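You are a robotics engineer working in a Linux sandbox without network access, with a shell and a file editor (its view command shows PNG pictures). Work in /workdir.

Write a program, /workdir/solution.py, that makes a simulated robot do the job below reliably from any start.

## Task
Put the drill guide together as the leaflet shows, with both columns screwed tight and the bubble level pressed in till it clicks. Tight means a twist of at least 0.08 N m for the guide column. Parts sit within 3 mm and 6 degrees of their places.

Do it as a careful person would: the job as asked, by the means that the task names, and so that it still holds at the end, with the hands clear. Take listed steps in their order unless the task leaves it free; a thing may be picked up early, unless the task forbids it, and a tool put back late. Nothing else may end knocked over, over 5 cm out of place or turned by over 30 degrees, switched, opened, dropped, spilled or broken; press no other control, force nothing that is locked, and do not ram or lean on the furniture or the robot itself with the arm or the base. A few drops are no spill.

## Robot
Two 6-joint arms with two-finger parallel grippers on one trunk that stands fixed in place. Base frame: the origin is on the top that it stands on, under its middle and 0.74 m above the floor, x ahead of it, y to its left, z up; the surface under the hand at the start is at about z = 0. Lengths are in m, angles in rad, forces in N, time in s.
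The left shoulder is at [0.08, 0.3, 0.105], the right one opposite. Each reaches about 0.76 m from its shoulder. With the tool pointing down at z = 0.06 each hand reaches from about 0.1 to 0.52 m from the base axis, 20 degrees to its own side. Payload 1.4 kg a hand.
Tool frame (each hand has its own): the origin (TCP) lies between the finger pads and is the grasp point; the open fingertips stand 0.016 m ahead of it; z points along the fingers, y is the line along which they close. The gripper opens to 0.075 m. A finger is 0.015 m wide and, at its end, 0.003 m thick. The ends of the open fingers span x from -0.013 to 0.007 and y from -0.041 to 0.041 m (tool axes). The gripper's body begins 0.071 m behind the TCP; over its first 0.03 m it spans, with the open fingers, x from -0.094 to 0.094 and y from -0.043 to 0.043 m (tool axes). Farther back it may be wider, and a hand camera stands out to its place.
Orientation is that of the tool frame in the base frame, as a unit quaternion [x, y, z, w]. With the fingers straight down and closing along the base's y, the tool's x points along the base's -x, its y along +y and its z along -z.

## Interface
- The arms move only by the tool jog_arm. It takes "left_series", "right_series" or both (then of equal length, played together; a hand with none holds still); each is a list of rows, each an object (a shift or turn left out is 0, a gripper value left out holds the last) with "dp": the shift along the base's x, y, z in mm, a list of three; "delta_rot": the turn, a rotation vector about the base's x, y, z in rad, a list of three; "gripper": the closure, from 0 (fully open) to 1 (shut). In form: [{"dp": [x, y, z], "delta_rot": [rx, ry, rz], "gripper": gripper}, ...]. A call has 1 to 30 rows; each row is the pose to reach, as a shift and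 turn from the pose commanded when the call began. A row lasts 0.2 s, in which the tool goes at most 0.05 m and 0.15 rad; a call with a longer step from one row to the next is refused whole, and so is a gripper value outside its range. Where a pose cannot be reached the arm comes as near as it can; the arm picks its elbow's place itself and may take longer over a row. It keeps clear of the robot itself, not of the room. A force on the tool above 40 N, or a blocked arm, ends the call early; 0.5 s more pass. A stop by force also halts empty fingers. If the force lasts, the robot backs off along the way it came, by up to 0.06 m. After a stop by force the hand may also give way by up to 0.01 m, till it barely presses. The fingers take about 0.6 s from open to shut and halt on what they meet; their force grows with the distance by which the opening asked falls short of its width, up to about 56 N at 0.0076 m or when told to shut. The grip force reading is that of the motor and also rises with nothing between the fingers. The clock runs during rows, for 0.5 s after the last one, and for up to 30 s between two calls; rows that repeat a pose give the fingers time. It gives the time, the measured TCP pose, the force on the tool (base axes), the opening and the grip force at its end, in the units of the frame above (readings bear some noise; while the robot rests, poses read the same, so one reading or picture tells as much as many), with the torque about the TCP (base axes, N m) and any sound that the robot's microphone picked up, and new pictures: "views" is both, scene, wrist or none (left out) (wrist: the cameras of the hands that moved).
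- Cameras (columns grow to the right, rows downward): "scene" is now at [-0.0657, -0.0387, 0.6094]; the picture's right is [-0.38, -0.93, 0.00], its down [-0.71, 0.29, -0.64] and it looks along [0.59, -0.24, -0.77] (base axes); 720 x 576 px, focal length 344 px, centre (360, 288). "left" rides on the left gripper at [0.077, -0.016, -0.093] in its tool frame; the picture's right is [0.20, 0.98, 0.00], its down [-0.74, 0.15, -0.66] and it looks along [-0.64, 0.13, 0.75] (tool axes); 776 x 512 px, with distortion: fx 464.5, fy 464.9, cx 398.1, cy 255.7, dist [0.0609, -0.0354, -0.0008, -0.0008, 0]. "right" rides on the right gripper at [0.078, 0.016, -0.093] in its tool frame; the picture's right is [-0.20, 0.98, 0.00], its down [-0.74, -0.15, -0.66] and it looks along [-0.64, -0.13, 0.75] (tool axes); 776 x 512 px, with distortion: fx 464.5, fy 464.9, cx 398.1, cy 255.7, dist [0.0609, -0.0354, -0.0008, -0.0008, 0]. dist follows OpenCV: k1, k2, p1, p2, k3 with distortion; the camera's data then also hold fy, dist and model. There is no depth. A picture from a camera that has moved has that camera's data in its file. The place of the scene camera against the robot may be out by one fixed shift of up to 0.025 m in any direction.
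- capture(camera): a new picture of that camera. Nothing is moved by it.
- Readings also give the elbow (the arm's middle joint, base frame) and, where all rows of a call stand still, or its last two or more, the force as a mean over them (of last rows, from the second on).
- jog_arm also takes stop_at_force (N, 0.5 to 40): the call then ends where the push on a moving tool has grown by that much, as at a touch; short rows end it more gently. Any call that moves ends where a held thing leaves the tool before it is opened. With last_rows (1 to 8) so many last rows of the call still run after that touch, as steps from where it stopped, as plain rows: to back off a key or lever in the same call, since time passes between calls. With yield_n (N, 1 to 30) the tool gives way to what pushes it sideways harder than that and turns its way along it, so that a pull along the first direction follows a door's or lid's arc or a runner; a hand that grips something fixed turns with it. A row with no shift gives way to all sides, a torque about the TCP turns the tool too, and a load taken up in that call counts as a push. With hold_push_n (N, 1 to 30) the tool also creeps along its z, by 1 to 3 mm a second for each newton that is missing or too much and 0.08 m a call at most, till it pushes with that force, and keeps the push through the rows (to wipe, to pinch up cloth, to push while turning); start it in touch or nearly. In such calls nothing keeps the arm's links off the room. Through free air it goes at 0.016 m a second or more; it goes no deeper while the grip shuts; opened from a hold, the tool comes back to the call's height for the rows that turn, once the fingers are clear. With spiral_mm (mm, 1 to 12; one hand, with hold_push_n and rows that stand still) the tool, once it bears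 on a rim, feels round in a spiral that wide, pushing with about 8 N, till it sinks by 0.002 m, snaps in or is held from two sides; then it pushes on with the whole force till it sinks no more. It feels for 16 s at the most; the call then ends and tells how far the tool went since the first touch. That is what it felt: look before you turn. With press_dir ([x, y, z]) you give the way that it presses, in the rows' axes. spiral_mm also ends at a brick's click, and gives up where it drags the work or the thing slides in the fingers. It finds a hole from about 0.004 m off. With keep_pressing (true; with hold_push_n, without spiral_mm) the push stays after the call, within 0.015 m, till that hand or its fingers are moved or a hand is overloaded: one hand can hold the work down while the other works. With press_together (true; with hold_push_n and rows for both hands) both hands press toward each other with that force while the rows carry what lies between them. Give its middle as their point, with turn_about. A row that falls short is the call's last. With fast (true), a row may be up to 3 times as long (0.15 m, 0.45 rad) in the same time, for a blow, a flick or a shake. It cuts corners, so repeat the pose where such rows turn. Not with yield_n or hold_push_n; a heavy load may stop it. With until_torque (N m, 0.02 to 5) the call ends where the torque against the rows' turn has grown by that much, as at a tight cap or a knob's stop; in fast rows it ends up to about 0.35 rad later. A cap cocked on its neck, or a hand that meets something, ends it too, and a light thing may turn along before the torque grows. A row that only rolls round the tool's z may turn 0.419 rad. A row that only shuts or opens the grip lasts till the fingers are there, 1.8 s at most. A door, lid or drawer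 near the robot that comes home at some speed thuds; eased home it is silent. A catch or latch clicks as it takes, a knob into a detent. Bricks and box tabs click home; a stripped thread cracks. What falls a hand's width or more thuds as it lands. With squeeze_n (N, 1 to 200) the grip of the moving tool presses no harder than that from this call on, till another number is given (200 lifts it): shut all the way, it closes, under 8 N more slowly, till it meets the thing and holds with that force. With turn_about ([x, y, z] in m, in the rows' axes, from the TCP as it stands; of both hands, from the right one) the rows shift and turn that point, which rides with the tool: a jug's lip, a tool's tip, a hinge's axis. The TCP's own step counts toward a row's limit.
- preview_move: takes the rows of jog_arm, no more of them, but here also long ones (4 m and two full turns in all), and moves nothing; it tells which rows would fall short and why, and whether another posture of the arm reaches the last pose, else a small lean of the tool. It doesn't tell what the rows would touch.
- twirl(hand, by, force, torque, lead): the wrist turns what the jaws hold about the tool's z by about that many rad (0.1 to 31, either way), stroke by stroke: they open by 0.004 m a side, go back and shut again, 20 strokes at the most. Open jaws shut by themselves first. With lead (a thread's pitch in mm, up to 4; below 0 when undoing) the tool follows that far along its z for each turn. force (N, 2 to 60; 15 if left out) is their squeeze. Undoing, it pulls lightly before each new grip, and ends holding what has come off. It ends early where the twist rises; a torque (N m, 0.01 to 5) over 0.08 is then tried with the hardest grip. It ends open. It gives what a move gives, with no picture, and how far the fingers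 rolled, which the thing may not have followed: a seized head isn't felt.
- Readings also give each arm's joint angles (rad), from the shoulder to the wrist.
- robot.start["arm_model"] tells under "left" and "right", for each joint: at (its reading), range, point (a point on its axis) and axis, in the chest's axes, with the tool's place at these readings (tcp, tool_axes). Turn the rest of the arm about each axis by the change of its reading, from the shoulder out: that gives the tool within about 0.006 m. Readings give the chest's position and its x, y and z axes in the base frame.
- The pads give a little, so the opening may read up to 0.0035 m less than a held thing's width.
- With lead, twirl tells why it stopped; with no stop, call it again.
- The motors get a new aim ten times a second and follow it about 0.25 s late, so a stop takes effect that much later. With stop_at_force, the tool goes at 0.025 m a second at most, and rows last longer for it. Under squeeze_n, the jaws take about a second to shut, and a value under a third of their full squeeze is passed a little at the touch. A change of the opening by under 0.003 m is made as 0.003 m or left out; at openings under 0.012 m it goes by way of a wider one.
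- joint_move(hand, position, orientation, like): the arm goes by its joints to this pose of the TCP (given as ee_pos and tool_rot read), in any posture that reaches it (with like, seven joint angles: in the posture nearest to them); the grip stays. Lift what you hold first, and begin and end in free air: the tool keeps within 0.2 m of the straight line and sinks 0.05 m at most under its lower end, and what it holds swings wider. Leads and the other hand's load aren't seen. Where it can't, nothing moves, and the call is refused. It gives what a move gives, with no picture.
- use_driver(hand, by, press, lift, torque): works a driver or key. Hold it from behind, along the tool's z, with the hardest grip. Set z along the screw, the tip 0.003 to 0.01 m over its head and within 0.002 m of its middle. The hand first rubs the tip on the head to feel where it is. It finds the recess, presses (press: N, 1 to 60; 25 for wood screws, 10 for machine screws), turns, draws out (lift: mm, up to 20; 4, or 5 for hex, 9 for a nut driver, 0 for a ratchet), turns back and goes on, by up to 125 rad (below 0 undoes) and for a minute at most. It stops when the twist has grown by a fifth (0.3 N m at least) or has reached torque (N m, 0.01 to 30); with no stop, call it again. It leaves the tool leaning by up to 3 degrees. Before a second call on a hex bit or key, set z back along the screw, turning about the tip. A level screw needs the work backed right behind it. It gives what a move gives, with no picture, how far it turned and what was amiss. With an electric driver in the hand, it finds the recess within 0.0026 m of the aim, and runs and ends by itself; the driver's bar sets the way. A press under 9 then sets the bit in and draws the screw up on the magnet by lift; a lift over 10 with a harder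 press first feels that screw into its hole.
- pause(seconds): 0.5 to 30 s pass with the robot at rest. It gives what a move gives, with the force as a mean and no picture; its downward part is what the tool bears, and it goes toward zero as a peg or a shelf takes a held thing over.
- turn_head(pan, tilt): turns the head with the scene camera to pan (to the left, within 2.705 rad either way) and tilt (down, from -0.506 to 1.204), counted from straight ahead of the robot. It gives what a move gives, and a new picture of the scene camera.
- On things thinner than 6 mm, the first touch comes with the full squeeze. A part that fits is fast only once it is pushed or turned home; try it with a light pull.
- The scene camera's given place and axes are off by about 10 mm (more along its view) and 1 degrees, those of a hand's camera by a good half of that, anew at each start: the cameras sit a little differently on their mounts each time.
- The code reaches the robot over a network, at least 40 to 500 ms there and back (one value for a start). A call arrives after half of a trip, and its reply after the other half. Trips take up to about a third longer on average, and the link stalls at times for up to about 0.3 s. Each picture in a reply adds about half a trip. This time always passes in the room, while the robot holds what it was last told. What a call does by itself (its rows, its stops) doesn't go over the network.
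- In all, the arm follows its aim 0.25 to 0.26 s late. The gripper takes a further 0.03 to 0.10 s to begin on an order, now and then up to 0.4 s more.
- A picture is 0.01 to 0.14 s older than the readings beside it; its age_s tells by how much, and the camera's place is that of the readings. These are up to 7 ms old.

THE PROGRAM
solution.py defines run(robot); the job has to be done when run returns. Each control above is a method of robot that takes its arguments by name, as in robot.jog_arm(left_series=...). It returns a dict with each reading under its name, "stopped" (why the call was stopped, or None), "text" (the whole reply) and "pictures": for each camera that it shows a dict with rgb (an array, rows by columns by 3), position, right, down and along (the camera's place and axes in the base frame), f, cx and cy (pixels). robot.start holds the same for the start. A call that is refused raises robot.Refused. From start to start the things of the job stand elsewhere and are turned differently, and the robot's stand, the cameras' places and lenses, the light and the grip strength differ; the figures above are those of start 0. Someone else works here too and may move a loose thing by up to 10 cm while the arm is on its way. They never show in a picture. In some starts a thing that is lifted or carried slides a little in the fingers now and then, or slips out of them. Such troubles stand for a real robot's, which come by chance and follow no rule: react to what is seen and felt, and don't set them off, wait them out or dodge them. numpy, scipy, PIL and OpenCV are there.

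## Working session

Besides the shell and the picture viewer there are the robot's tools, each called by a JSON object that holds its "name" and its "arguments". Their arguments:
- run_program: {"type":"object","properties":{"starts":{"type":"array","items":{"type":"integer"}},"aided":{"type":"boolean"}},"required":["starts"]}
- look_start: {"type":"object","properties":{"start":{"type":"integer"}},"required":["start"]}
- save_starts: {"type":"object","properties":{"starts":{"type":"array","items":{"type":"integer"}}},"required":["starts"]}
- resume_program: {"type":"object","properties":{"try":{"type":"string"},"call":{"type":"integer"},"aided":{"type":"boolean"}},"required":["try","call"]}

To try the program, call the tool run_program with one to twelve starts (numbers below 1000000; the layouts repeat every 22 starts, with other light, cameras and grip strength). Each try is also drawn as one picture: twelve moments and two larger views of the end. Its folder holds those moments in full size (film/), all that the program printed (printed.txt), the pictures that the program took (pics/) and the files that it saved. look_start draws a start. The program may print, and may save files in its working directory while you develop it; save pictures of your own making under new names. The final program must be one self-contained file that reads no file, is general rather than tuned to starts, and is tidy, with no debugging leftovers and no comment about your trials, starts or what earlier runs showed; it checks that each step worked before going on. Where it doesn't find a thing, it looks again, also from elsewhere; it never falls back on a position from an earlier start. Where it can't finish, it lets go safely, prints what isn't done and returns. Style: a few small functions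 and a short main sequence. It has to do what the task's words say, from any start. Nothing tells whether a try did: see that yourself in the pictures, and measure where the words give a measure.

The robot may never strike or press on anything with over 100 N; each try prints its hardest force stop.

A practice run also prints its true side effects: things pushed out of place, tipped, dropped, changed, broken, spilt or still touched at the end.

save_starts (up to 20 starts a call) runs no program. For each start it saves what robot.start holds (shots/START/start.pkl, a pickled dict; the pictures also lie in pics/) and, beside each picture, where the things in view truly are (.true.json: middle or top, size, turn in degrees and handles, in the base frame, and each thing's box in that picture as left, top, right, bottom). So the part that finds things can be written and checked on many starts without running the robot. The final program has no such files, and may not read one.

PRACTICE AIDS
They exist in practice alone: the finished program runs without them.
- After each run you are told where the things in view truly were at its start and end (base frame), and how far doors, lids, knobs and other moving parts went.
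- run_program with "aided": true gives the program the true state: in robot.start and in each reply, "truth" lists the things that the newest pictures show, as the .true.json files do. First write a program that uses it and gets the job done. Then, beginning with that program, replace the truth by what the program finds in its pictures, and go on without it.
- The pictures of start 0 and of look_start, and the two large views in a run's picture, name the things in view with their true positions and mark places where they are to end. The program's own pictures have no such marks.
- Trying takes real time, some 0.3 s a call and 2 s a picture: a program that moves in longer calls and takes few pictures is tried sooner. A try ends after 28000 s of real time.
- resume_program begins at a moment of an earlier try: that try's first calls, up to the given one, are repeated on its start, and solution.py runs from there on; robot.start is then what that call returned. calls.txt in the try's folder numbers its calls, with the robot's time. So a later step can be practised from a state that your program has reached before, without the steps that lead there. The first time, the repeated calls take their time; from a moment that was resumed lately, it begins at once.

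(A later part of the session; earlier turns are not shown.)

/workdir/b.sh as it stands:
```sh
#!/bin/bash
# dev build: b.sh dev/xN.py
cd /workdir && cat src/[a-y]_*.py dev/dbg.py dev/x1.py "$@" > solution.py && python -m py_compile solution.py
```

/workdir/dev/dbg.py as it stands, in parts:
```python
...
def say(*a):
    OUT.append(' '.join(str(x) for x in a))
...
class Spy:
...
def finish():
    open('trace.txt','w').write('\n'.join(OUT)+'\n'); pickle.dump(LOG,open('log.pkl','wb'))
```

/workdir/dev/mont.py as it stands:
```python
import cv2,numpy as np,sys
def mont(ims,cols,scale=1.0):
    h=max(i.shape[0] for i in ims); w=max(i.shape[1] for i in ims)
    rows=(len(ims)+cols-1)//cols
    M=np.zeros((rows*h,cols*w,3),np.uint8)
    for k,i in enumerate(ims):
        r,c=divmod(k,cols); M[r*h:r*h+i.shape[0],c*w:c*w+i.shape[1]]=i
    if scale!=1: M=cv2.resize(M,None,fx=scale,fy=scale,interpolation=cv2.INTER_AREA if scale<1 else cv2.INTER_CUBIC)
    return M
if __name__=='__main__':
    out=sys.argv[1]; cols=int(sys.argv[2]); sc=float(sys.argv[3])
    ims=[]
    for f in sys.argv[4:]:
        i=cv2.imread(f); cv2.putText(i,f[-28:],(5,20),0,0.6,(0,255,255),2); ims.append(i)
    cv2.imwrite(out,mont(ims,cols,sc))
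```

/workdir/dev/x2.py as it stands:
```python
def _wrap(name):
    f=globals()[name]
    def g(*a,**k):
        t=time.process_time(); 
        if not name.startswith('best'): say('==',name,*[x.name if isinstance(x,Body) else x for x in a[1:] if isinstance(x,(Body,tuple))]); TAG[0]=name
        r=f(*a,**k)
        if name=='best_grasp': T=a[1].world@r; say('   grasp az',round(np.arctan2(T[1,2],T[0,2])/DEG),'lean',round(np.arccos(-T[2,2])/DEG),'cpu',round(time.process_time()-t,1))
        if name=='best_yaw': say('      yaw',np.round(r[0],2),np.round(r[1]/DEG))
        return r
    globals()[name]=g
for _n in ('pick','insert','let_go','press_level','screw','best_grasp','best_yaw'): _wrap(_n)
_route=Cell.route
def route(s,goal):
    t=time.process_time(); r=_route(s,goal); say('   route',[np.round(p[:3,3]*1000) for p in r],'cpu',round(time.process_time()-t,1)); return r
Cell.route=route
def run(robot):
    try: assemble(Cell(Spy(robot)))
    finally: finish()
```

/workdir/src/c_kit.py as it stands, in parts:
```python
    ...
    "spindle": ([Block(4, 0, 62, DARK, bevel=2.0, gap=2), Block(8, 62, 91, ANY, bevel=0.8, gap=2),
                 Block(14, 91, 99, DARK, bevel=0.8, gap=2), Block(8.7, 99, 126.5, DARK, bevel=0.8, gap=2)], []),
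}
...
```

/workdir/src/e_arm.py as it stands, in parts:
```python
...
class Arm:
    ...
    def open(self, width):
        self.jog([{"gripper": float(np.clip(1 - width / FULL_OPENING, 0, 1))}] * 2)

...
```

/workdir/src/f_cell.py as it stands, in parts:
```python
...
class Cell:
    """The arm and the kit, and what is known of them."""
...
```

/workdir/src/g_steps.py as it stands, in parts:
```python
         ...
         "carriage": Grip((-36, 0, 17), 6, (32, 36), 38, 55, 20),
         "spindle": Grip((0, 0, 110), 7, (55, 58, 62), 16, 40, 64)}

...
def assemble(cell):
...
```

View /workdir/dev/m1.png

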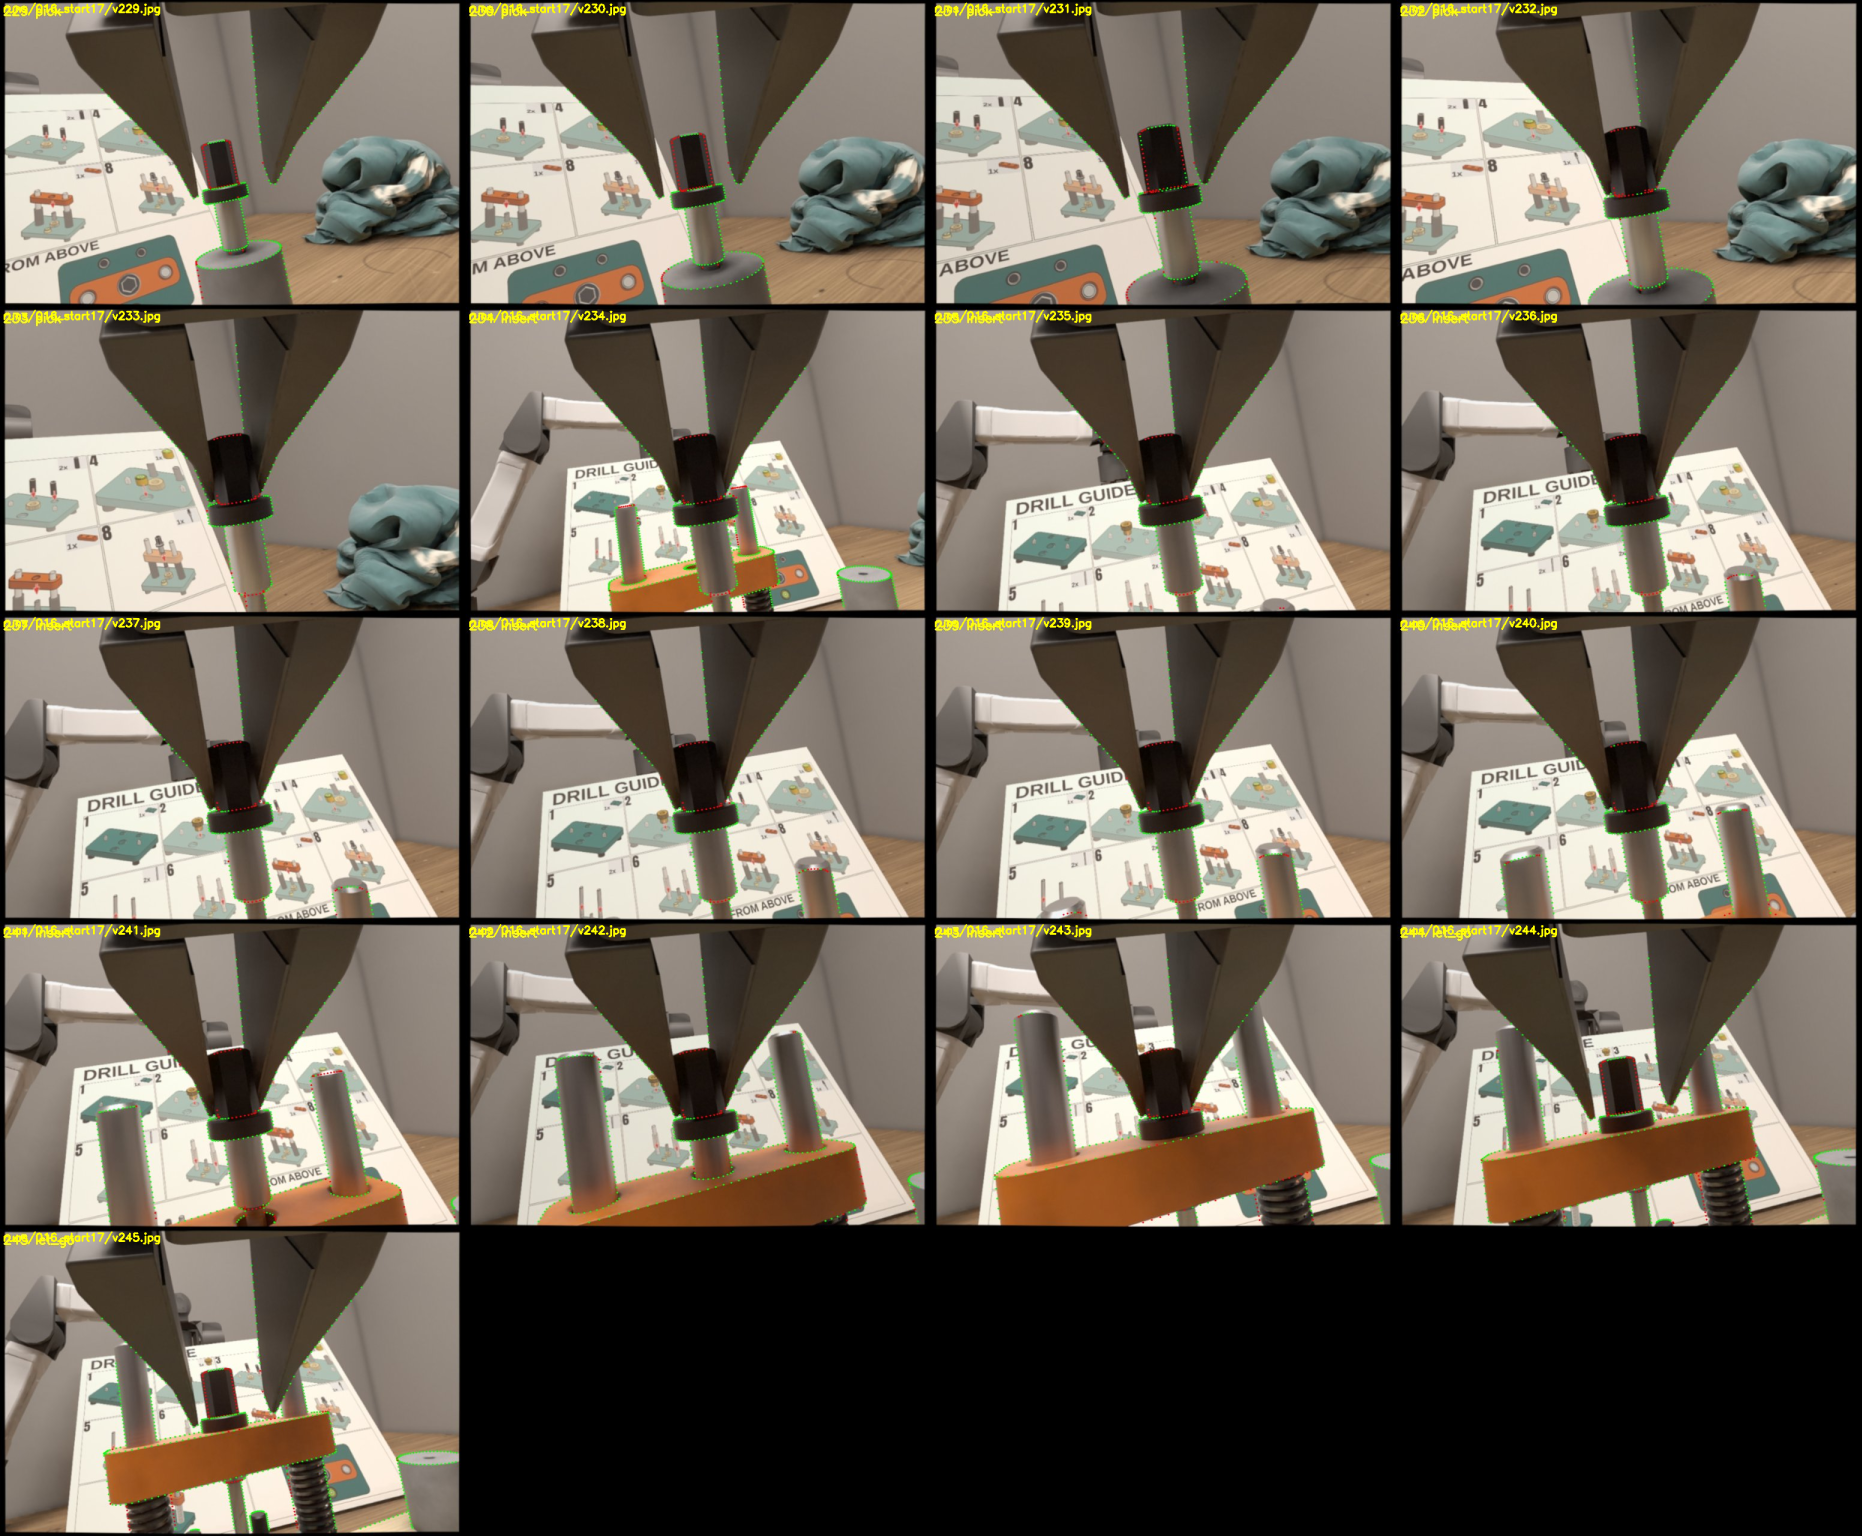

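```bash
cd /workdir && sed -i 's/(55, 58, 62), 16, 40, 64/(55, 58, 62), 19, 40, 64/' src/g_steps.py && sed -i 's/Block(8.7, 99, 126.5, DARK, bevel=0.8, gap=2)/Block(10.2, 99, 126.5, DARK, bevel=0.8, gap=6)/' src/c_kit.py && python - <<'EOF'
p='/workdir/dev/x2.py'; s=open(p).read()
s=s[:s.index('def run(robot)')]+'''def run(robot):
    t0=time.time()
    try: assemble(Cell(Spy(robot)))
    except Trouble as t: say('TROUBLE',t); print(t)
    finally: finish(); print('real',round(time.time()-t0),'cpu',round(time.process_time()),'pics',NPIC[0])
'''
open(p,'w').write(s)
EOF
./b.sh dev/x2.py
```

```text
(no output)
```

{"name": "run_program", "arguments": {"starts": [0,1,2,3,4,5], "aided": true}}

```text
start 0: the program ran to its end; ended at 788 s after 401 calls; force stops 0; side effects: none; picture: runs/017_start0/film.png
truly, at the start (base frame, m): drill guide base middle [0.415, -0.108, 0.033], turned -4.0 degrees; guide bushing middle [0.195, -0.185, 0.026], turned -4.0 degrees; fence pin middle [0.247, -0.189, 0.033], turned -4.0 degrees; fence pin middle [0.293, -0.192, 0.033], turned -4.0 degrees; return spring middle [0.226, -0.123, 0.047], turned -4.0 degrees; return spring middle [0.291, -0.127, 0.047], turned -4.0 degrees; guide carriage middle [0.592, -0.161, 0.024], turned -4.0 degrees; drill spindle middle [0.617, -0.082, 0.079], turned -4.0 degrees; bubble level middle [0.549, -0.215, 0.02], turned -4.0 degrees; guide column middle [0.193, -0.058, 0.087], turned -4.0 degrees; guide column middle [0.268, -0.063, 0.087], turned -4.0 degrees; drill guide leaflet middle [0.451, 0.154, 0.133], turned 9.0 degrees; drill guide parts board middle [0.413, -0.137, 0.013], turned -4.0 degrees; bit stand middle [0.617, -0.083, 0.043], turned -4.0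 degrees
truly, at the end (base frame, m): drill guide base middle [0.417, -0.11, 0.033], turned -2.0 degrees; guide bushing middle [0.417, -0.11, 0.041], turned 7.0 degrees; fence pin middle [0.394, -0.073, 0.049], turned 3.0 degrees; fence pin middle [0.442, -0.075, 0.049], turned 2.0 degrees; return spring middle [0.226, -0.123, 0.047], turned -4.0 degrees; return spring middle [0.291, -0.127, 0.047], turned -4.0 degrees; guide carriage middle [0.493, -0.218, 0.024], turned -4.0 degrees; drill spindle middle [0.618, -0.082, 0.079], turned -4.0 degrees; bubble level middle [0.416, -0.143, 0.044], turned 3.0 degrees; guide column middle [0.194, -0.058, 0.087], turned -4.0 degrees; guide column middle [0.465, -0.111, 0.117], turned 2.0 degrees; drill guide parts board middle [0.414, -0.138, 0.013], turned -4.0 degrees; drill guide leaflet middle [0.451, 0.154, 0.133], turned 9.0 degrees; bit stand middle [0.618, -0.083, 0.043], turned -4.0 degrees
the column is not tight
real 1338 cpu 45 pics 121

start 1: the program ran to its end; ended at 694 s after 390 calls; force stops 0; side effects: none; picture: runs/017_start1/film.png
truly, at the start (base frame, m): drill guide base middle [0.405, -0.108, 0.033], turned -2.0 degrees; guide bushing middle [0.187, -0.192, 0.026], turned -2.0 degrees; fence pin middle [0.239, -0.194, 0.033], turned -2.0 degrees; fence pin middle [0.285, -0.195, 0.033], turned -2.0 degrees; return spring middle [0.216, -0.129, 0.047], turned -2.0 degrees; return spring middle [0.281, -0.131, 0.047], turned -2.0 degrees; guide carriage middle [0.583, -0.157, 0.024], turned -2.0 degrees; drill spindle middle [0.606, -0.077, 0.079], turned -2.0 degrees; bubble level middle [0.541, -0.211, 0.02], turned -2.0 degrees; guide column middle [0.181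, -0.065, 0.087], turned -2.0 degrees; guide column middle [0.256, -0.067, 0.087], turned -2.0 degrees; drill guide leaflet middle [0.484, 0.152, 0.133], turned -1.0 degrees; drill guide parts board middle [0.404, -0.138, 0.013], turned -2.0 degrees; bit stand middle [0.606, -0.077, 0.043], turned -2.0 degrees
truly, at the end (base frame, m): drill guide base middle [0.406, -0.109, 0.033], turned -1.0 degrees; guide bushing middle [0.406, -0.109, 0.041], turned 85.0 degrees; fence pin middle [0.383, -0.072, 0.049], turned 4.0 degrees; fence pin middle [0.431, -0.074, 0.049], turned 4.0 degrees; return spring middle [0.216, -0.129, 0.047], turned -2.0 degrees; return spring middle [0.281, -0.131, 0.047], turned -2.0 degrees; guide carriage middle [0.487, -0.216, 0.024], turned -2.0 degrees; drill spindle middle [0.606, -0.077, 0.079], turned -2.0 degrees; bubble level middle [0.405, -0.143, 0.044], turned 4.0 degrees; guide column middle [0.182, -0.064, 0.087], turned -2.0 degrees; guide column middle [0.454, -0.11, 0.117], turned 4.0 degrees; drill guide parts board middle [0.404, -0.138, 0.013], turned -2.0 degrees; drill guide leaflet middle [0.484, 0.152, 0.133], turned -1.0 degrees; bit stand middle [0.607, -0.078, 0.043], turned -2.0 degrees
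the column is not tight
real 1217 cpu 45 pics 115

start 2: the program ran to its end; ended at 722 s after 396 calls; force stops 0; side effects: none; picture: runs/017_start2/film.png
truly, at the start (base frame, m): drill guide base middle [0.405, -0.112, 0.033], turned 0.0 degrees; return spring middle [0.217, -0.14, 0.047], turned 0.0 degrees; return spring middle [0.282, -0.14, 0.047], turned 0.0 degrees; guide carriage middle [0.585, -0.153, 0.024], turned 0.0 degrees; guide column middle [0.254, -0.077, 0.087], turned 0.0 degrees; drill guide leaflet middle [0.505, 0.168, 0.133], turned 18.0 degrees; drill guide parts board middle [0.405, -0.142, 0.013], turned 0.0 degrees; bit stand middle [0.604, -0.073, 0.043], turned 0.0 degrees; pack bottom shell middle [0.466, 0.121, -0.183], turned 0.0 degrees; battery parts board middle [0.466, 0.091, -0.188], turned 0.0 degrees; contact carrier middle [0.631, 0.186, -0.176], turned 0.0 degrees
truly, at the end (base frame, m): drill guide base middle [0.41, -0.118, 0.033], turned 6.0 degrees; guide bushing middle [0.41, -0.118, 0.041], turned 77.0 degrees; fence pin middle [0.382, -0.085, 0.049], turned 15.0 degrees; fence pin middle [0.43, -0.08, 0.049], turned 14.0 degrees; return spring middle [0.217, -0.14, 0.047], turned 0.0 degrees; return spring middle [0.282, -0.14, 0.047], turned 0.0 degrees; guide carriage middle [0.49, -0.216, 0.024], turned 0.0 degrees; drill spindle middle [0.604, -0.073, 0.079], turned 0.0 degrees; guide column middle [0.457, -0.113, 0.117], turned 4.0 degrees; drill guide parts board middle [0.405, -0.142, 0.013], turned 0.0 degrees; drill guide leaflet middle [0.505, 0.168, 0.133], turned 18.0 degrees; bit stand middle [0.604, -0.074, 0.043], turned 0.0 degrees; pack bottom shell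 middle [0.466, 0.121, -0.183], turned 0.0 degrees; battery parts board middle [0.466, 0.091, -0.188], turned 0.0 degrees; circuit board middle [0.631, 0.006, -0.173], turned 0.0 degrees; contact carrier middle [0.631, 0.186, -0.176], turned 0.0 degrees
the column is not tight
real 1246 cpu 45 pics 118

start 3: the program ran to its end; ended at 802 s after 403 calls; force stops 0; side effects: none; picture: runs/017_start3/film.png
truly, at the start (base frame, m): drill guide base middle [0.409, -0.118, 0.033], turned 0.0 degrees; guide bushing middle [0.195, -0.212, 0.026], turned 0.0 degrees; fence pin middle [0.247, -0.211, 0.033], turned 0.0 degrees; fence pin middle [0.293, -0.211, 0.033], turned 0.0 degrees; return spring middle [0.221, -0.147, 0.047], turned 0.0 degrees; return spring middle [0.286, -0.147, 0.047], turned 0.0 degrees; guide carriage middle [0.589, -0.159, 0.024], turned 0.0 degrees; drill spindle middle [0.609, -0.079, 0.079], turned 0.0 degrees; bubble level middle [0.55, -0.216, 0.02], turned 0.0 degrees; guide column middle [0.184, -0.085, 0.087], turned 0.0 degrees; guide column middle [0.259, -0.084, 0.087], turned 0.0 degrees; drill guide leaflet middle [0.425, 0.13, 0.133], turned 16.0 degrees; drill guide parts board middle [0.409, -0.148, 0.013], turned 0.0 degrees; bit stand middle [0.609, -0.079, 0.043], turned 0.0 degrees
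truly, at the end (base frame, m): drill guide base middle [0.409, -0.119, 0.033], turned 0.0 degrees; guide bushing middle [0.409, -0.119, 0.041], turned 1.0 degrees; fence pin middle [0.385, -0.083, 0.049], turned 2.0 degrees; fence pin middle [0.432, 0.018, 0.006], turned 130.0 degrees; return spring middle [0.221, -0.148, 0.047], turned 0.0 degrees; return spring middle [0.286, -0.147, 0.047], turned 0.0 degrees; guide carriage middle [0.493, -0.223, 0.024], turned 0.0 degrees; drill spindle middle [0.609, -0.079, 0.079], turned 0.0 degrees; bubble level middle [0.41, -0.153, 0.044], turned 10.0 degrees; guide column middle [0.184, -0.085, 0.087], turned 0.0 degrees; guide column middle [0.457, -0.119, 0.117], turned -9.0 degrees; drill guide parts board middle [0.409, -0.149, 0.013], turned 0.0 degrees; drill guide leaflet middle [0.425, 0.13, 0.133], turned 16.0 degrees; bit stand middle [0.609, -0.08, 0.043], turned 0.0 degrees
the column is not tight
real 1315 cpu 47 pics 122

start 4: the program ran to its end; ended at 727 s after 373 calls; force stops 0; side effects: none; picture: runs/017_start4/film.png
truly, at the start (base frame, m): drill guide base middle [0.403, -0.122, 0.033], turned -1.0 degrees; return spring middle [0.279, -0.146, 0.047], turned -1.0 degrees; guide carriage middle [0.582, -0.168, 0.024], turned -1.0 degrees; bubble level middle [0.54, -0.223, 0.02], turned -1.0 degrees; guide column middle [0.179, -0.081, 0.087], turned -1.0 degrees; drill guide leaflet middle [0.442, 0.156, 0.133], turned 4.0 degrees; drill guide parts board middle [0.402, -0.152, 0.013], turned -1.0 degrees; bit stand middle [0.604, -0.089, 0.043], turned -1.0 degrees; battery parts board middle [0.466, 0.091, -0.188], turned 0.0 degrees
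truly, at the end (base frame, m): drill guide base middle [0.403, -0.122, 0.033], turned -2.0 degrees; guide bushing middle [0.403, -0.121, 0.041], turned 68.0 degrees; fence pin middle [0.38, -0.085, 0.049], turned 6.0 degrees; fence pin middle [0.428, -0.087, 0.049], turned 6.0 degrees; return spring middle [0.279, -0.146, 0.047], turned -2.0 degrees; guide carriage middle [0.487, -0.228, 0.024], turned -1.0 degrees; drill spindle middle [0.604, -0.088, 0.079], turned -2.0 degrees; bubble level middle [0.402, -0.156, 0.044], turned 7.0 degrees; guide column middle [0.451, -0.123, 0.117], turned 7.0 degrees; drill guide parts board middle [0.402, -0.152, 0.013], turned -2.0 degrees; drill guide leaflet middle [0.442, 0.156, 0.133], turned 4.0 degrees; bit stand middle [0.604, -0.089, 0.043], turned -2.0 degrees; battery parts board middle [0.466, 0.091, -0.188], turned 0.0 degrees; circuit board middle [0.631, 0.006, -0.173], turned 0.0 degrees
the column is not tight
real 1210 cpu 44 pics 106

start 5: the program ran to its end; ended at 685 s after 391 calls; force stops 0; side effects: none; picture: runs/017_start5/film.png
truly, at the start (base frame, m): drill guide base middle [0.404, -0.102, 0.033], turned 3.0 degrees; guide bushing middle [0.194, -0.204, 0.026], turned 3.0 degrees; fence pin middle [0.246, -0.202, 0.033], turned 3.0 degrees; fence pin middle [0.292, -0.199, 0.033], turned 3.0 degrees; return spring middle [0.218, -0.139, 0.047], turned 3.0 degrees; return spring middle [0.283, -0.136, 0.047], turned 3.0 degrees; guide carriage middle [0.586, -0.134, 0.024], turned 3.0 degrees; drill spindle middle [0.602, -0.053, 0.079], turned 3.0 degrees; bubble level middle [0.549, -0.192, 0.02], turned 3.0 degrees; guide column middle [0.178, -0.078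, 0.087], turned 3.0 degrees; guide column middle [0.253, -0.074, 0.087], turned 3.0 degrees; drill guide leaflet middle [0.459, 0.148, 0.133], turned 5.0 degrees; drill guide parts board middle [0.406, -0.132, 0.013], turned 3.0 degrees; bit stand middle [0.602, -0.054, 0.043], turned 3.0 degrees
truly, at the end (base frame, m): drill guide base middle [0.405, -0.102, 0.033], turned 3.0 degrees; guide bushing middle [0.405, -0.102, 0.041], turned 84.0 degrees; fence pin middle [0.379, -0.067, 0.049], turned 4.0 degrees; fence pin middle [0.427, -0.065, 0.049], turned 5.0 degrees; return spring middle [0.218, -0.139, 0.047], turned 3.0 degrees; return spring middle [0.283, -0.136, 0.047], turned 3.0 degrees; guide carriage middle [0.495, -0.202, 0.024], turned 3.0 degrees; drill spindle middle [0.602, -0.053, 0.079], turned 3.0 degrees; bubble level middle [0.407, -0.136, 0.044], turned 4.0 degrees; guide column middle [0.178, -0.078, 0.087], turned 3.0 degrees; guide column middle [0.453, -0.099, 0.117], turned 4.0 degrees; drill guide parts board middle [0.406, -0.132, 0.013], turned 3.0 degrees; drill guide leaflet middle [0.459, 0.148, 0.133], turned 5.0 degrees; bit stand middle [0.603, -0.054, 0.043], turned 3.0 degrees
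the column is not tight
real 1203 cpu 45 pics 116
```

```bash
cd /workdir; awk '/== pick pin/{c++} c==1' runs/017_start3/trace.txt | cut -c1-220 | head -70
```

```text
== pick pin Seat(at=(24, 36), mouth=30, rest=16, home=16)
      yaw 0.99 80.0
      yaw 0.99 80.0
      yaw 0.99 80.0
  [46] preview_move every row is in reach
   grasp az 80 lean 15 cpu 0.7
  [47] t57 n2 dp[0 0 0] dr[0. 0. 0.] g0.60  -> [ 398.6 -155.6   92.8] F[-1.8 -0.3 -0.3] M[ 0.   -0.03  0.  ] w30.0 gf0.1
   route [array([ 345., -159.,  108.]), array([ 288., -249.,   76.])] cpu 0.1
  [48] t59 n4 dp[-52.5  -5.9  16.6] dr[ 7.5 -2.   6.2]  -> [ 345.4 -162.5  108.2] F[0.9 0.2 0.3] M[ 0.   -0.02 -0.04] w30.0 gf0.1
  [49] t61 n6 dp[-56.8 -89.6 -31.1] dr[ 2.8 -0.8  3.7]  -> [ 289.5 -251.4   77.8] F[ 3.5  0.9 -0.1] M[-0.03 -0.01 -0.03] w30.0 gf0.0
  pic22 pick tcp[ 290.3 -250.3   78.9] off[0.8 1.1 1.1] sk[ 0.8 -0.3 -1.1] boar269/0.69 base149/0.65 pin52/0.96 pin53/0.77 colu101/0.97 spri47/0.72 spri81/0.91 carr129/0.98 stan49/0.92
  [51] t63 n4 dp[  1.1  20.5 -15.9] dr[ 0.2  0.  -0.1]  -> [ 289.  -230.2   63.7] F[ 0.7 -0.2  0.7] M[0.02 0.02 0.02] w30.0 gf0.0
  pic23 pick tcp[ 289.8 -229.7   64.9] off[0.8 0.5 1.2] sk[ 0.9 -0.2 -1.2] boar220/0.68 base156/0.66 pin53/0.87 pin53/0.74 colu57/1.00 spri53/0.62 spri80/0.88 carr68/1.00 stan40/1.00
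  [53] t65 n3 dp[  4.9  17.9 -14.3] dr[-0.2 -0.  -0.3]  -> [ 294.3 -212.5   49.2] F[ 0.3 -0.5  0.5] M[-0.02  0.04  0.04] w30.0 gf0.1
  pic24 pick tcp[ 294.8 -212.1   50.6] off[0.5 0.4 1.4] sk[ 0.7 -0.1 -1.2] boar170/0.62 base158/0.64 pin53/0.87 pin53/0.64 colu16/1.00 spri50/0.76 spri75/0.83 carr30/0.87 stan27/0.96
  [55] t68 n4 dp[0 0 0] dr[0. 0. 0.] g1.00 squeeze_n=30 -> [ 294.4 -213.2   48.9] F[ 0.9  0.  -0.9] M[-0.01 -0.01 -0.04] w10.8 gf26.3
  pic25 pick tcp[ 295.  -212.5   50. ] off[0.6 0.7 1.1] sk[ 0.7 -0.2 -1.3] boar169/0.59 base188/0.65 pin53/0.66 colu19/1.00 colu15/1.00 spri13/0.38 spri91/0.90 carr31/0.87 stan27/1.00
      pin [-116.9  -91.3    0. ] r[-0.   0.2 -0. ] ence pin [ 247. -211.   33.] y0.0 t0 | ence pin [ 293. -211.   33.] y1.0 t1 |  spindle [609. -79.  79.] y0.0 t1
  [57] t71 n5 dp[ 0.  0. 30.] dr[0. 0. 0.]  -> [ 295.  -212.    78.5] F[ 0.9 -0.1 -1.1] M[ 0.04  0.   -0.01] w10.8 gf26.1
  pic26 pick tcp[ 295.1 -211.2   79.3] off[0.1 0.8 0.8] sk[ 0.8 -0.1 -1.3] boar161/0.73 base216/0.72 bush31/0.97 pin39/1.00 pin53/0.66 colu48/0.94 colu47/1.00 spri36/0.58 spri110/0.88 carr53/1.00 stan61/0.95
     held [-116.8  -90.4   29.3] r[-0.7  0.3 -0. ] d [0.2 0.  0. ] r[-0.   0.7  0. ] ence pin [ 247. -211.   33.] y0.0 t0 | ence pin [ 293. -210.   63.] y1.0 t1 |  spindle [609. -79.  79.] y0.0 t1
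== insert pin Seat(at=(24, 36), mouth=30, rest=16, home=16)
      yaw 0.99 1.0
   route [array([ 425., -140.,  142.]), array([435., -84.,  98.])] cpu 0.1
  [59] t74 n8 dp[129.5  71.   63.1] dr[ 0.5 -0.3 -4.5]  -> [ 424.2 -138.9  142.7] F[-4.7 -2.  -3.4] M[ 0.02 -0.03  0.06] w10.8 gf26.1
  [60] t76 n4 dp[ 10.2  54.2 -45.5] dr[-0.2  0.1  5.5]  -> [434.2 -86.8  98.3] F[-2.6 -2.3 -1.2] M[ 0.03 -0.03  0.01] w10.8 gf25.8
  pic27 insert tcp[433.9 -86.3  97.7] off[-0.3  0.5 -0.6] sk[ 0.7  0.2 -1.1] boar50/1.00 base143/0.94 bush30/0.97 pin39/1.00 carr14/1.00 stan63/1.00
     held [23.7 34.1 47.7] r[-0.3  0.4  1. ] d [0.2 0.  0. ] r[ 0.   0.7 -0. ] ence pin [ 247. -211.   33.] y0.0 t0 | ence pin [432. -85.  81.] y2.0 t1 |  spindle [609. -79.  79.] y0.0 t1
  [62] t78 n3 dp[  0.    1.7 -14.8] dr[ 0.3 -0.4 -0.4]  -> [434.3 -85.   82. ] F[3.1 0.9 0.3] M[0.03 0.02 0.  ] w10.8 gf26.1
  pic28 insert tcp[434.  -85.5  80.8] off[-0.3 -0.5 -1.2] sk[ 0.6  0.2 -1.1] boar47/0.47 base130/0.92 bush50/0.60 pin39/0.79 stan57/1.00
     held [24.8 36.  30.9] r[ 0.7 -0.4  0.5] d [-0.1 -0.1  0.1] r[ 0.1 -0.3 -0. ] ence pin [ 247. -211.   33.] y0.0 t0 | ence pin [433. -84.  64.] y1.0 t0 |  spindle [609. -79.  79.] y0.0 t1
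  [64] t80 n2 dp[-0.3  0.3  1.3] dr[-0.4  0.2  0.1]  -> [434.7 -84.7  83.7] F[-4.8 -3.2 -2.1] M[ 0.01 -0.03  0.01] w10.8 gf26.5
  pic29 insert tcp[434.3 -85.2  83. ] off[-0.4 -0.5 -0.7] sk[ 0.7  0.  -1.1] boar47/0.53 base133/0.93 bush47/0.64 pin39/0.85 stan59/1.00
     held [25.3 36.  33. ] r[ 0.3 -0.5  0.6] d [-0.1 -0.1  0.1] r[ 0.1 -0.2 -0. ] ence pin [ 247. -211.   33.] y0.0 t0 | ence pin [434. -84.  67.] y1.0 t0 |  spindle [609. -79.  79.] y0.0 t1
  [66] t82 n2 dp[-0.6  0.1  0. ] dr[-0.2  0.3  0. ]  -> [434.7 -84.6  83.8] F[-2.2 -1.4 -1.6] M[0.01 0.03 0.01] w10.8 gf25.7
  pic30 insert tcp[434.3 -85.2  83. ] off[-0.4 -0.6 -0.8] sk[ 0.7  0.  -1.1] boar47/0.55 base133/0.92 bush47/0.66 pin39/0.79 stan59/1.00
     held [25.3 36.  33. ] r[ 0.2 -0.5  0.6] d [-0.  -0.1  0.1] r[ 0.1 -0.1 -0. ] ence pin [ 247. -211.   33.] y0.0 t0 | ence pin [434. -84.  67.] y1.0 t0 |  spindle [609. -79.  79.] y0.0 t1
  [68] t83 n2 dp[-0.6  0.1 -0. ] dr[-0.1  0.3  0. ]  -> [433.5 -85.1  83.5] F[0.9 0.4 0.4] M[-0.05  0.01  0.03] w10.8 gf26.2
  pic31 insert tcp[433.1 -85.4  82.5] off[-0.4 -0.3 -1. ] sk[ 0.6  0.1 -1.3] boar49/0.57 base134/0.95 bush49/0.63 pin39/0.82 stan57/1.00
     held [23.7 35.9 32.5] r[0.2 0.1 0.7] d [-0.1 -0.1  0.1] r[ 0.1 -0.4 -0. ] ence pin [ 247. -211.   33.] y0.0 t0 | ence pin [432. -84.  66.] y1.0 t1 |  spindle [609. -79.  79.] y0.0 t1
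  [70] t85 n3 dp[ 0.3  0.3 -8. ] dr[-0.2 -0.1 -0.1] stop_at_force=15 -> [433.  -85.4  79.5] F[2.7 1.3 8.7] M[-0.03  0.09  0.04] w10.8 gf26.4
  pic32 insert tcp[432.5 -85.5  79.3] off[-0.5 -0.1 -0.2] sk[ 0.7 -0.  -1.3] boar49/0.47 base121/0.91 bush53/0.58 pin39/0.85 stan56/1.00
     held [22.9 34.7 29.3] r[-0.9  0.2  0.7] d [ 0.3 -0.   0.1] r[ 0.   0.7 -0. ] ence pin [ 247. -211.   33.] y0.0 t0 | ence pin [432. -84.  63.] y1.0 t1 |  spindle [609. -79.  79.] y0.0 t1
  [72] t88 n4 dp[ 1.   0.7 -8.1] dr[ 0.9 -0.2 -0. ] stop_at_force=15 -> [433.2 -85.7  77.5] F[-3.6 -1.1 15.5] M[-0.06  0.1   0.02] w10.8 gf26.3
  pic33 insert tcp[432.4 -85.4  79.1] off[-0.8  0.3  1.6] sk[ 0.9 -0.2 -1.1] boar23/0.91 base122/0.91 bush52/0.65 pin38/0.71 stan57/1.00
     held [23.5 36.2 29.3] r[ 0.7 -0.6  0.3] d [-0.1 -0.1 -0.1] r[ 0.1 -0.  -0. ] ence pin [ 247. -211.   33.] y0.0 t0 | ence pin [432. -84.  63.] y1.0 t1 |  spindle [609. -79.  79.] y0.0 t1
== let_go pin Seat(at=(24, 36), mouth=30, rest=16, home=16)
  [74] t90 n2 dp[0 0 0] dr[0. 0. 0.] g0.60  -> [433.4 -85.8  80.1] F[-0.4  1.1  1. ] M[ 0.01 -0.03  0.  ] w30.0 gf0.0
  [75] t92 n4 dp[ -3.6 -20.5  13.8] dr[0. 0. 0.]  -> [ 431.7 -104.3   79.6] F[1.3 0.9 0.2] M[-0.02 -0.04  0.  ] w30.0 gf0.0
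  pic34 let_go tcp[ 430.6 -103.1   78.8] off[-1.1  1.2 -0.8] sk[ 0.6  0.1 -0.9] boar22/0.95 base151/0.85 bush68/0.65 pin53/0.13 carr28/0.96 stan67/1.00 spin18/0.17
      pin [24.  36.  15.9] r[ 0.  -0.   0.3] ence pin [ 247. -211.   33.] y0.0 t0 | ence pin [432.  18.   6.] y130.0 t90 |  spindle [609. -79.  79.] y0.0 t1
  [77] t94 n4 dp[ -3.4 -20.4  14. ] dr[0. 0. 0.]  -> [ 427.2 -126.    94.4] F[ 0.7  1.6 -1.1] M[-0.03  0.01  0.  ] w30.0 gf0.1
  pic35 let_go tcp[ 426.1 -124.3   93.7] off[-1.1  1.7 -0.7] sk[ 0.5  0.1 -1. ] boar24/1.00 base203/0.86 bush68/0.82 pin52/0.21 carr77/0.96 stan97/1.00 spin75/0.31
      pin [24.  36.  15.6] r[ 0.  -0.   0.3] ence pin [ 247. -211.   33.] y0.0 t0 | ence pin [432.  18.   6.] y130.0 t90 |  spindle [609. -79.  79.] y0.0 t1
```

```bash
cd /workdir && for s in 0 2; do awk '/== screw/{c++} c==1' runs/017_start$s/trace.txt | grep -E "column \[|dr\[.*-[0-9][0-9]\.[0-9]*\]|>>" | cut -c1-200 | sed 's/| e column.*//; s/ column \[[^]]*\] y[^ ]* t[0-9]//2' | tail -42; echo; done
```

```text
      column [48. -0. 36.] r[-0.  -0.   4.9] e column [193. -58.  87.] y-4.0 t0 
  [275] t426 n27 dp[-3.   6.3  0.7] dr[  3.   -0.  -90.4]  -> [ 460.6 -106.4  131.4] F[-3.6 -2.9 -0.1] M[ 0.05 -0.09  0.02] w15.6 gf15.0
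      column [48. -0. 36.] r[-0.  -0.   4.9] e column [193. -58.  87.] y-4.0 t0 
  [281] t444 n27 dp[-3.5  5.4  0.2] dr[  2.8   0.6 -90.2]  -> [ 462.  -107.1  132.1] F[-3.6 -1.4  0.1] M[ 0.01 -0.12  0.07] w15.6 gf17.2
      column [48. -0. 36.] r[-0.  -0.   4.9] e column [193. -58.  87.] y-4.0 t0 
  [287] t463 n27 dp[-3.6  5.7  0.2] dr[  2.9   0.  -90.2]  -> [ 461.4 -106.2  132. ] F[1.6 0.7 2.3] M[0.1  0.1  0.04] w15.6 gf15.1
      column [48. -0. 36.] r[-0.  -0.   4.9] e column [193. -58.  87.] y-4.0 t0 
  [293] t480 n27 dp[-3.5  4.9  0. ] dr[  3.1  -0.1 -90.2]  -> [ 462.6 -106.9  132.2] F[-2.4 -1.7  0.1] M[-0.04 -0.07  0.03] w15.6 gf17.5
      column [48. -0. 36.] r[-0.  -0.   4.9] e column [193. -58.  87.] y-4.0 t0 
  [299] t499 n27 dp[-3.3  5.5  0.2] dr[  3.3   0.3 -90.4]  -> [ 461.6 -106.8  131.7] F[1.9 1.6 4. ] M[-0.11  0.15  0.06] w15.6 gf16.3
      column [48. -0. 36.] r[-0.  -0.   4.9] e column [193. -58.  87.] y-4.0 t0 
  [305] t514 n27 dp[-3.3  5.4  1.7] dr[  3.1  -0.1 -90.1]  -> [ 461.2 -105.9  130.7] F[-2.3 -1.5 -2.9] M[ 0.16 -0.02  0.03] w15.6 gf17.0
      column [48. -0. 36.] r[-0.  -0.   4.9] e column [193. -58.  87.] y-4.0 t0 
  [311] t533 n27 dp[-2.8  5.9  1.2] dr[  3.   -0.1 -90.1]  -> [ 460.2 -106.   130.8] F[-3.2 -1.5 -3.5] M[0.06 0.   0.1 ] w15.6 gf17.8
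      column [48. -0. 36.] r[-0.  -0.   4.9] e column [193. -58.  87.] y-4.0 t0 
  [317] t551 n27 dp[-3.6  5.8  0.2] dr[  2.8   0.1 -90.2]  -> [ 464.  -107.5  131.3] F[-2.7 -2.6  0.2] M[ 0.03 -0.13  0.04] w15.6 gf16.7
      column [48. -0. 36.] r[-0.  -0.   4.9] e column [193. -58.  87.] y-4.0 t0 
  [323] t569 n27 dp[-3.1  5.1  0.4] dr[  3.1   0.  -90.1]  -> [ 462.2 -106.3  131.6] F[-4.1 -3.1  0.7] M[ 0.01 -0.02  0.15] w15.6 gf16.8
      column [48. -0. 36.] r[-0.  -0.   4.9] e column [193. -58.  87.] y-4.0 t0 
  [329] t584 n27 dp[-3.3  5.6  0.7] dr[  3.   -0.  -90.1]  -> [ 461.9 -106.6  131.7] F[1.9 0.  1.2] M[0.09 0.01 0.07] w15.6 gf17.1
      column [48. -0. 36.] r[-0.  -0.   4.9] e column [193. -58.  87.] y-4.0 t0 
  [335] t602 n27 dp[-3.4  5.9  0.3] dr[  2.9  -0.2 -90.2]  -> [ 462.6 -106.8  131.4] F[-5.3 -3.4  0.9] M[ 0.09 -0.1   0.05] w15.6 gf16.1
      column [48. -0. 36.] r[-0.  -0.   4.9] e column [193. -58.  87.] y-4.0 t0 
  [341] t620 n27 dp[-3.7  5.5  1.3] dr[  3.3   0.4 -90.1]  -> [ 461.5 -106.4  131.5] F[-2.9 -3.  -2.2] M[ 0.07 -0.08  0.1 ] w15.6 gf17.2
      column [48. -0. 36.] r[-0.  -0.   4.9] e column [193. -58.  87.] y-4.0 t0 
  [347] t636 n27 dp[-3.5  5.   0.2] dr[  3.1   0.2 -90.1]  -> [ 462.1 -106.2  132.3] F[-1.5 -2.7  0.9] M[ 0.13 -0.01  0.08] w15.6 gf15.6
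      column [48. -0. 36.] r[-0.  -0.   4.9] e column [193. -58.  87.] y-4.0 t0 
  [353] t654 n27 dp[-3.3  5.8 -0.3] dr[  3.2   0.2 -90.3]  -> [ 465.9 -106.7  132.2] F[-1.8 -2.8 -0.2] M[ 0.07 -0.02  0.05] w15.6 gf17.3
      column [48. -0. 36.] r[-0.  -0.   4.9] e column [193. -58.  87.] y-4.0 t0 
  [359] t672 n27 dp[-4.   5.2  0.4] dr[  2.9  -0.  -90.1]  -> [ 463.4 -107.2  132.4] F[1.7 0.8 2.3] M[-0.04  0.02  0.09] w15.6 gf16.0
      column [48. -0. 36.] r[-0.  -0.   4.9] e column [193. -58.  87.] y-4.0 t0 
  [365] t688 n27 dp[-3.4  5.1  1.7] dr[  3.1  -0.2 -90.2]  -> [ 461.6 -107.2  131.4] F[3.1 2.7 1.3] M[0.01 0.06 0.14] w15.6 gf16.8
      column [48. -0. 36.] r[-0.  -0.   4.9] e column [193. -58.  87.] y-4.0 t0 
  [371] t706 n27 dp[-3.4  5.7 -0.1] dr[  2.9  -0.  -89.9]  -> [ 464.7 -106.7  132. ] F[-2.6 -2.6  0. ] M[ 0.02 -0.03  0.1 ] w15.6 gf17.2
      column [48. -0. 36.] r[-0.  -0.   4.9] e column [193. -58.  87.] y-4.0 t0 
      column [48. -0. 36.] r[-0.  -0.   4.9] e column [193. -58.  87.] y-4.0 t0 
  [383] t740 n27 dp[-3.4  5.3  0.8] dr[  3.    0.2 -90.2]  -> [ 463.1 -106.4  132. ] F[-1.4 -2.   0.2] M[0.03 0.   0.13] w15.6 gf15.7
      column [48. -0. 36.] r[-0.  -0.   4.9] e column [193. -58.  87.] y-4.0 t0 
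  [389] t758 n26 dp[-3.2  6.2  0.5] dr[  3.2   0.3 -89.8]  -> [ 462.  -106.1  132.8] F[-3.6 -3.   0.1] M[ 0.14 -0.04  0.1 ] w15.6 gf16.9
      column [48. -0. 36.] r[-0.  -0.   4.9] e column [193. -58.  87.] y-4.0 t0 
      column [48. -0. 36.] r[-0.  -0.   4.9] e column [194. -58.  87.] y-4.0 t0 
      column [48. -0. 36.] r[-0.  -0.   4.9] e column [194. -58.  87.] y-4.0 t0 

  [264] t358 n27 dp[-3.4  5.3 -0.3] dr[ -2.8   3.1 -90.1]  -> [ 453.2 -112.2  129.4] F[4.6 1.5 0.8] M[0.09 0.16 0.08] w15.6 gf18.2
      column [48.  -0.  36.2] r[-0.  -0.  -1.3] e column [ 457. -113.  119.] y-86.0 t0
  [270] t375 n27 dp[-3.4  5.1  0.4] dr[ -3.2   2.8 -90.1]  -> [ 453.5 -112.1  127.5] F[-1.7 -2.8  0. ] M[ 0.12 -0.06  0.05] w15.6 gf16.3
      column [48.  -0.  36.2] r[-0.  -0.  -1.3] e column [ 457. -113.  119.] y-176.0 t0
  [276] t392 n27 dp[-3.4  5.8  0.1] dr[ -3.2   2.8 -90.3]  -> [ 453.2 -112.2  127.8] F[-2.5 -2.3  0.1] M[ 0.06 -0.11  0.  ] w15.6 gf17.4
      column [48.  -0.  36.2] r[-0.  -0.  -1.3] e column [ 457. -113.  119.] y93.0 t0
  [282] t409 n27 dp[-3.9  5.5  0.9] dr[ -3.    2.9 -89.9]  -> [ 453.4 -112.1  127. ] F[ 5.1  0.5 -0.3] M[0.18 0.11 0.06] w15.6 gf16.8
      column [48.  -0.  36.2] r[-0.  -0.  -1.3] e column [ 457. -113.  118.] y3.0 t0
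  [288] t426 n27 dp[-3.4  5.6 -0.7] dr[ -2.9   3.2 -90.2]  -> [ 452.8 -112.1  128.3] F[ 0.  -1.9  1.3] M[0.1  0.18 0.05] w15.6 gf17.6
      column [48.  -0.  36.2] r[-0.  -0.  -1.3] e column [ 457. -113.  118.] y-87.0 t0
  [294] t444 n27 dp[-3.2  5.2  0.8] dr[ -2.9   2.7 -89.9]  -> [ 453.1 -112.3  127.4] F[-0.7 -1.4 -1.3] M[ 0.13 -0.1   0.02] w15.6 gf15.9
      column [48.  -0.  36.2] r[-0.  -0.  -1.3] e column [ 457. -113.  118.] y-176.0 t0
  [300] t461 n27 dp[-3.   5.4  0.3] dr[ -3.1   2.4 -90.1]  -> [ 452.7 -112.   127.7] F[-1.  -1.4  0.1] M[ 0.27 -0.03  0.02] w15.6 gf15.5
      column [48.  -0.  36.2] r[-0.  -0.  -1.3] e column [ 457. -113.  118.] y94.0 t0
      column [48.  -0.  36.2] r[-0.  -0.  -1.3] e column [ 457. -113.  117.] y10.0 t0
  [312] t495 n27 dp[-3.4  5.3 -0.1] dr[ -2.9   2.9 -90.2]  -> [ 448.6 -111.8  127.9] F[-2.3 -2.5  0.2] M[0.17 0.08 0.11] w15.6 gf16.7
      column [48.  -0.  36.2] r[-0.  -0.  -1.3] e column [ 457. -113.  117.] y4.0 t0
  [318] t512 n27 dp[-3.1  5.5  0.6] dr[ -3.3   2.7 -90.2]  -> [ 448.8 -111.7  127.7] F[-2.9 -2.9 -0.8] M[0.19 0.07 0.1 ] w15.6 gf14.2
      column [48.  -0.  36.2] r[-0.  -0.  -1.3] e column [ 457. -113.  117.] y4.0 t0
  [324] t529 n27 dp[-3.6  5.5  1.1] dr[ -3.4   2.5 -90.3]  -> [ 448.5 -111.8  127.5] F[-1.4 -2.1 -0.1] M[0.18 0.11 0.11] w15.6 gf16.5
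      column [48.  -0.  36.2] r[-0.  -0.  -1.3] e column [ 457. -113.  117.] y4.0 t0
  [330] t546 n26 dp[-2.7  6.   0.9] dr[ -2.8   2.6 -89.8]  -> [ 450.2 -112.4  127.7] F[-4.9 -3.3 -0.3] M[ 0.18 -0.01  0.09] w15.6 gf17.9
      column [48.  -0.  36.2] r[-0.  -0.  -1.3] e column [ 457. -113.  117.] y4.0 t0
      column [48.  -0.  36.2] r[-0.  -0.  -1.3] e column [ 457. -113.  117.] y4.0 t0
  [342] t580 n27 dp[-3.2  6.  -0. ] dr[ -3.1   2.4 -90.3]  -> [ 449.  -111.6  128.3] F[-3.2 -2.   0.7] M[0.26 0.07 0.11] w15.6 gf17.6
      column [48.  -0.  36.2] r[-0.  -0.  -1.3] e column [ 457. -113.  117.] y4.0 t0
  [348] t597 n27 dp[-2.9  5.1  0.1] dr[ -3.    2.6 -89.9]  -> [ 450.6 -111.9  128.4] F[ 0.4 -1.3 -0.3] M[0.18 0.02 0.14] w15.6 gf18.4
      column [48.  -0.  36.2] r[-0.  -0.  -1.3] e column [ 457. -113.  117.] y4.0 t0
      column [48.  -0.  36.2] r[-0.  -0.  -1.3] e column [ 457. -113.  117.] y4.0 t0
  [360] t631 n27 dp[-3.2  5.   0.3] dr[ -3.    2.8 -89.9]  -> [ 448.8 -111.7  128.1] F[-3.2 -1.9 -0.5] M[0.14 0.05 0.11] w15.6 gf13.3
      column [48.  -0.  36.2] r[-0.  -0.  -1.3] e column [ 457. -113.  117.] y4.0 t0
  [366] t646 n27 dp[-3.3  6.3 -0.3] dr[ -3.1   2.8 -90.1]  -> [ 449.4 -111.7  128.5] F[-2.2 -2.9  0.3] M[0.16 0.06 0.13] w15.6 gf18.1
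      column [48.  -0.  36.2] r[-0.  -0.  -1.3] e column [ 457. -113.  117.] y4.0 t0
  [372] t661 n27 dp[-3.4  6.2  1.2] dr[ -3.1   2.7 -90.1]  -> [ 448.6 -111.3  127.5] F[-1.1 -2.7 -4.8] M[0.29 0.06 0.16] w15.6 gf18.0
      column [48.  -0.  36.2] r[-0.  -0.  -1.3] e column [ 457. -113.  117.] y4.0 t0
  [378] t678 n26 dp[-2.5  4.8  0.7] dr[ -3.3   2.4 -89.7]  -> [ 448.5 -111.5  127.9] F[-3.1 -2.4  0. ] M[0.22 0.04 0.13] w15.6 gf16.9
      column [48.  -0.  36.2] r[-0.  -0.  -1.3] e column [ 457. -113.  117.] y4.0 t0
  [384] t695 n26 dp[-3.5  5.8  0.1] dr[ -3.1   2.6 -89.8]  -> [ 448.4 -111.3  128.2] F[-2.6 -1.6  0.5] M[0.26 0.08 0.14] w15.6 gf17.1
      column [48.  -0.  36.2] r[-0.  -0.  -1.3] e column [ 457. -113.  117.] y4.0 t0
  [390] t712 n27 dp[-3.2  5.5  0.5] dr[ -3.2   2.7 -90.2]  -> [ 448.6 -111.9  127.7] F[-2.3 -2.5 -0.3] M[0.17 0.01 0.16] w15.6 gf17.2
      column [48.  -0.  36.2] r[-0.  -0.  -1.3] e column [ 457. -113.  117.] y4.0 t0
      column [48.  -0.  36.1] r[-0.  -0.  -1.3] e column [ 457. -113.  117.] y4.0 t0
```

```bash
cd /workdir && cat > dev/moves.py <<'EOF'
# true changes of things that are not in the hand
import pickle,sys,glob,numpy as np
for d in sorted(glob.glob(f'/workdir/runs/{sys.argv[1]}*')):
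    try: L=pickle.load(open(d+'/log.pkl','rb'))
    except Exception: continue
    last={}; out=[]
    for e in L:
        t=e['truth'] or []
        if isinstance(t,dict): t=t.get('things',[])
        for x in t:
            n=x['name']
            if not any(k in n for k in ('base','board','stand','leaflet')) or 'battery' in n or 'circuit' in n: continue
            p=np.r_[np.array(x['centre'])*1000,x['yaw']]
            if n in last and (np.abs(p-last[n])>=[2,2,2,2]).any(): out.append(f"{e['n']}{e['tag']}:{n.split()[-1]}{(p-last[n]).astype(int)}"); last[n]=p
            last.setdefault(n,p)
    print(d[14:],*out)
EOF
python dev/moves.py 017; python dev/mont.py dev/m1.png 3 0.7 runs/017_start2/v0{78,79,80,81,82,86}.jpg
```

```text
017_start0 89insert:base[ 2 -1  1  2]
017_start1
017_start2 87screw:base[ 1 -1  0  2] 88screw:base[ 4 -5  0  4]
017_start3
017_start4
017_start5
```

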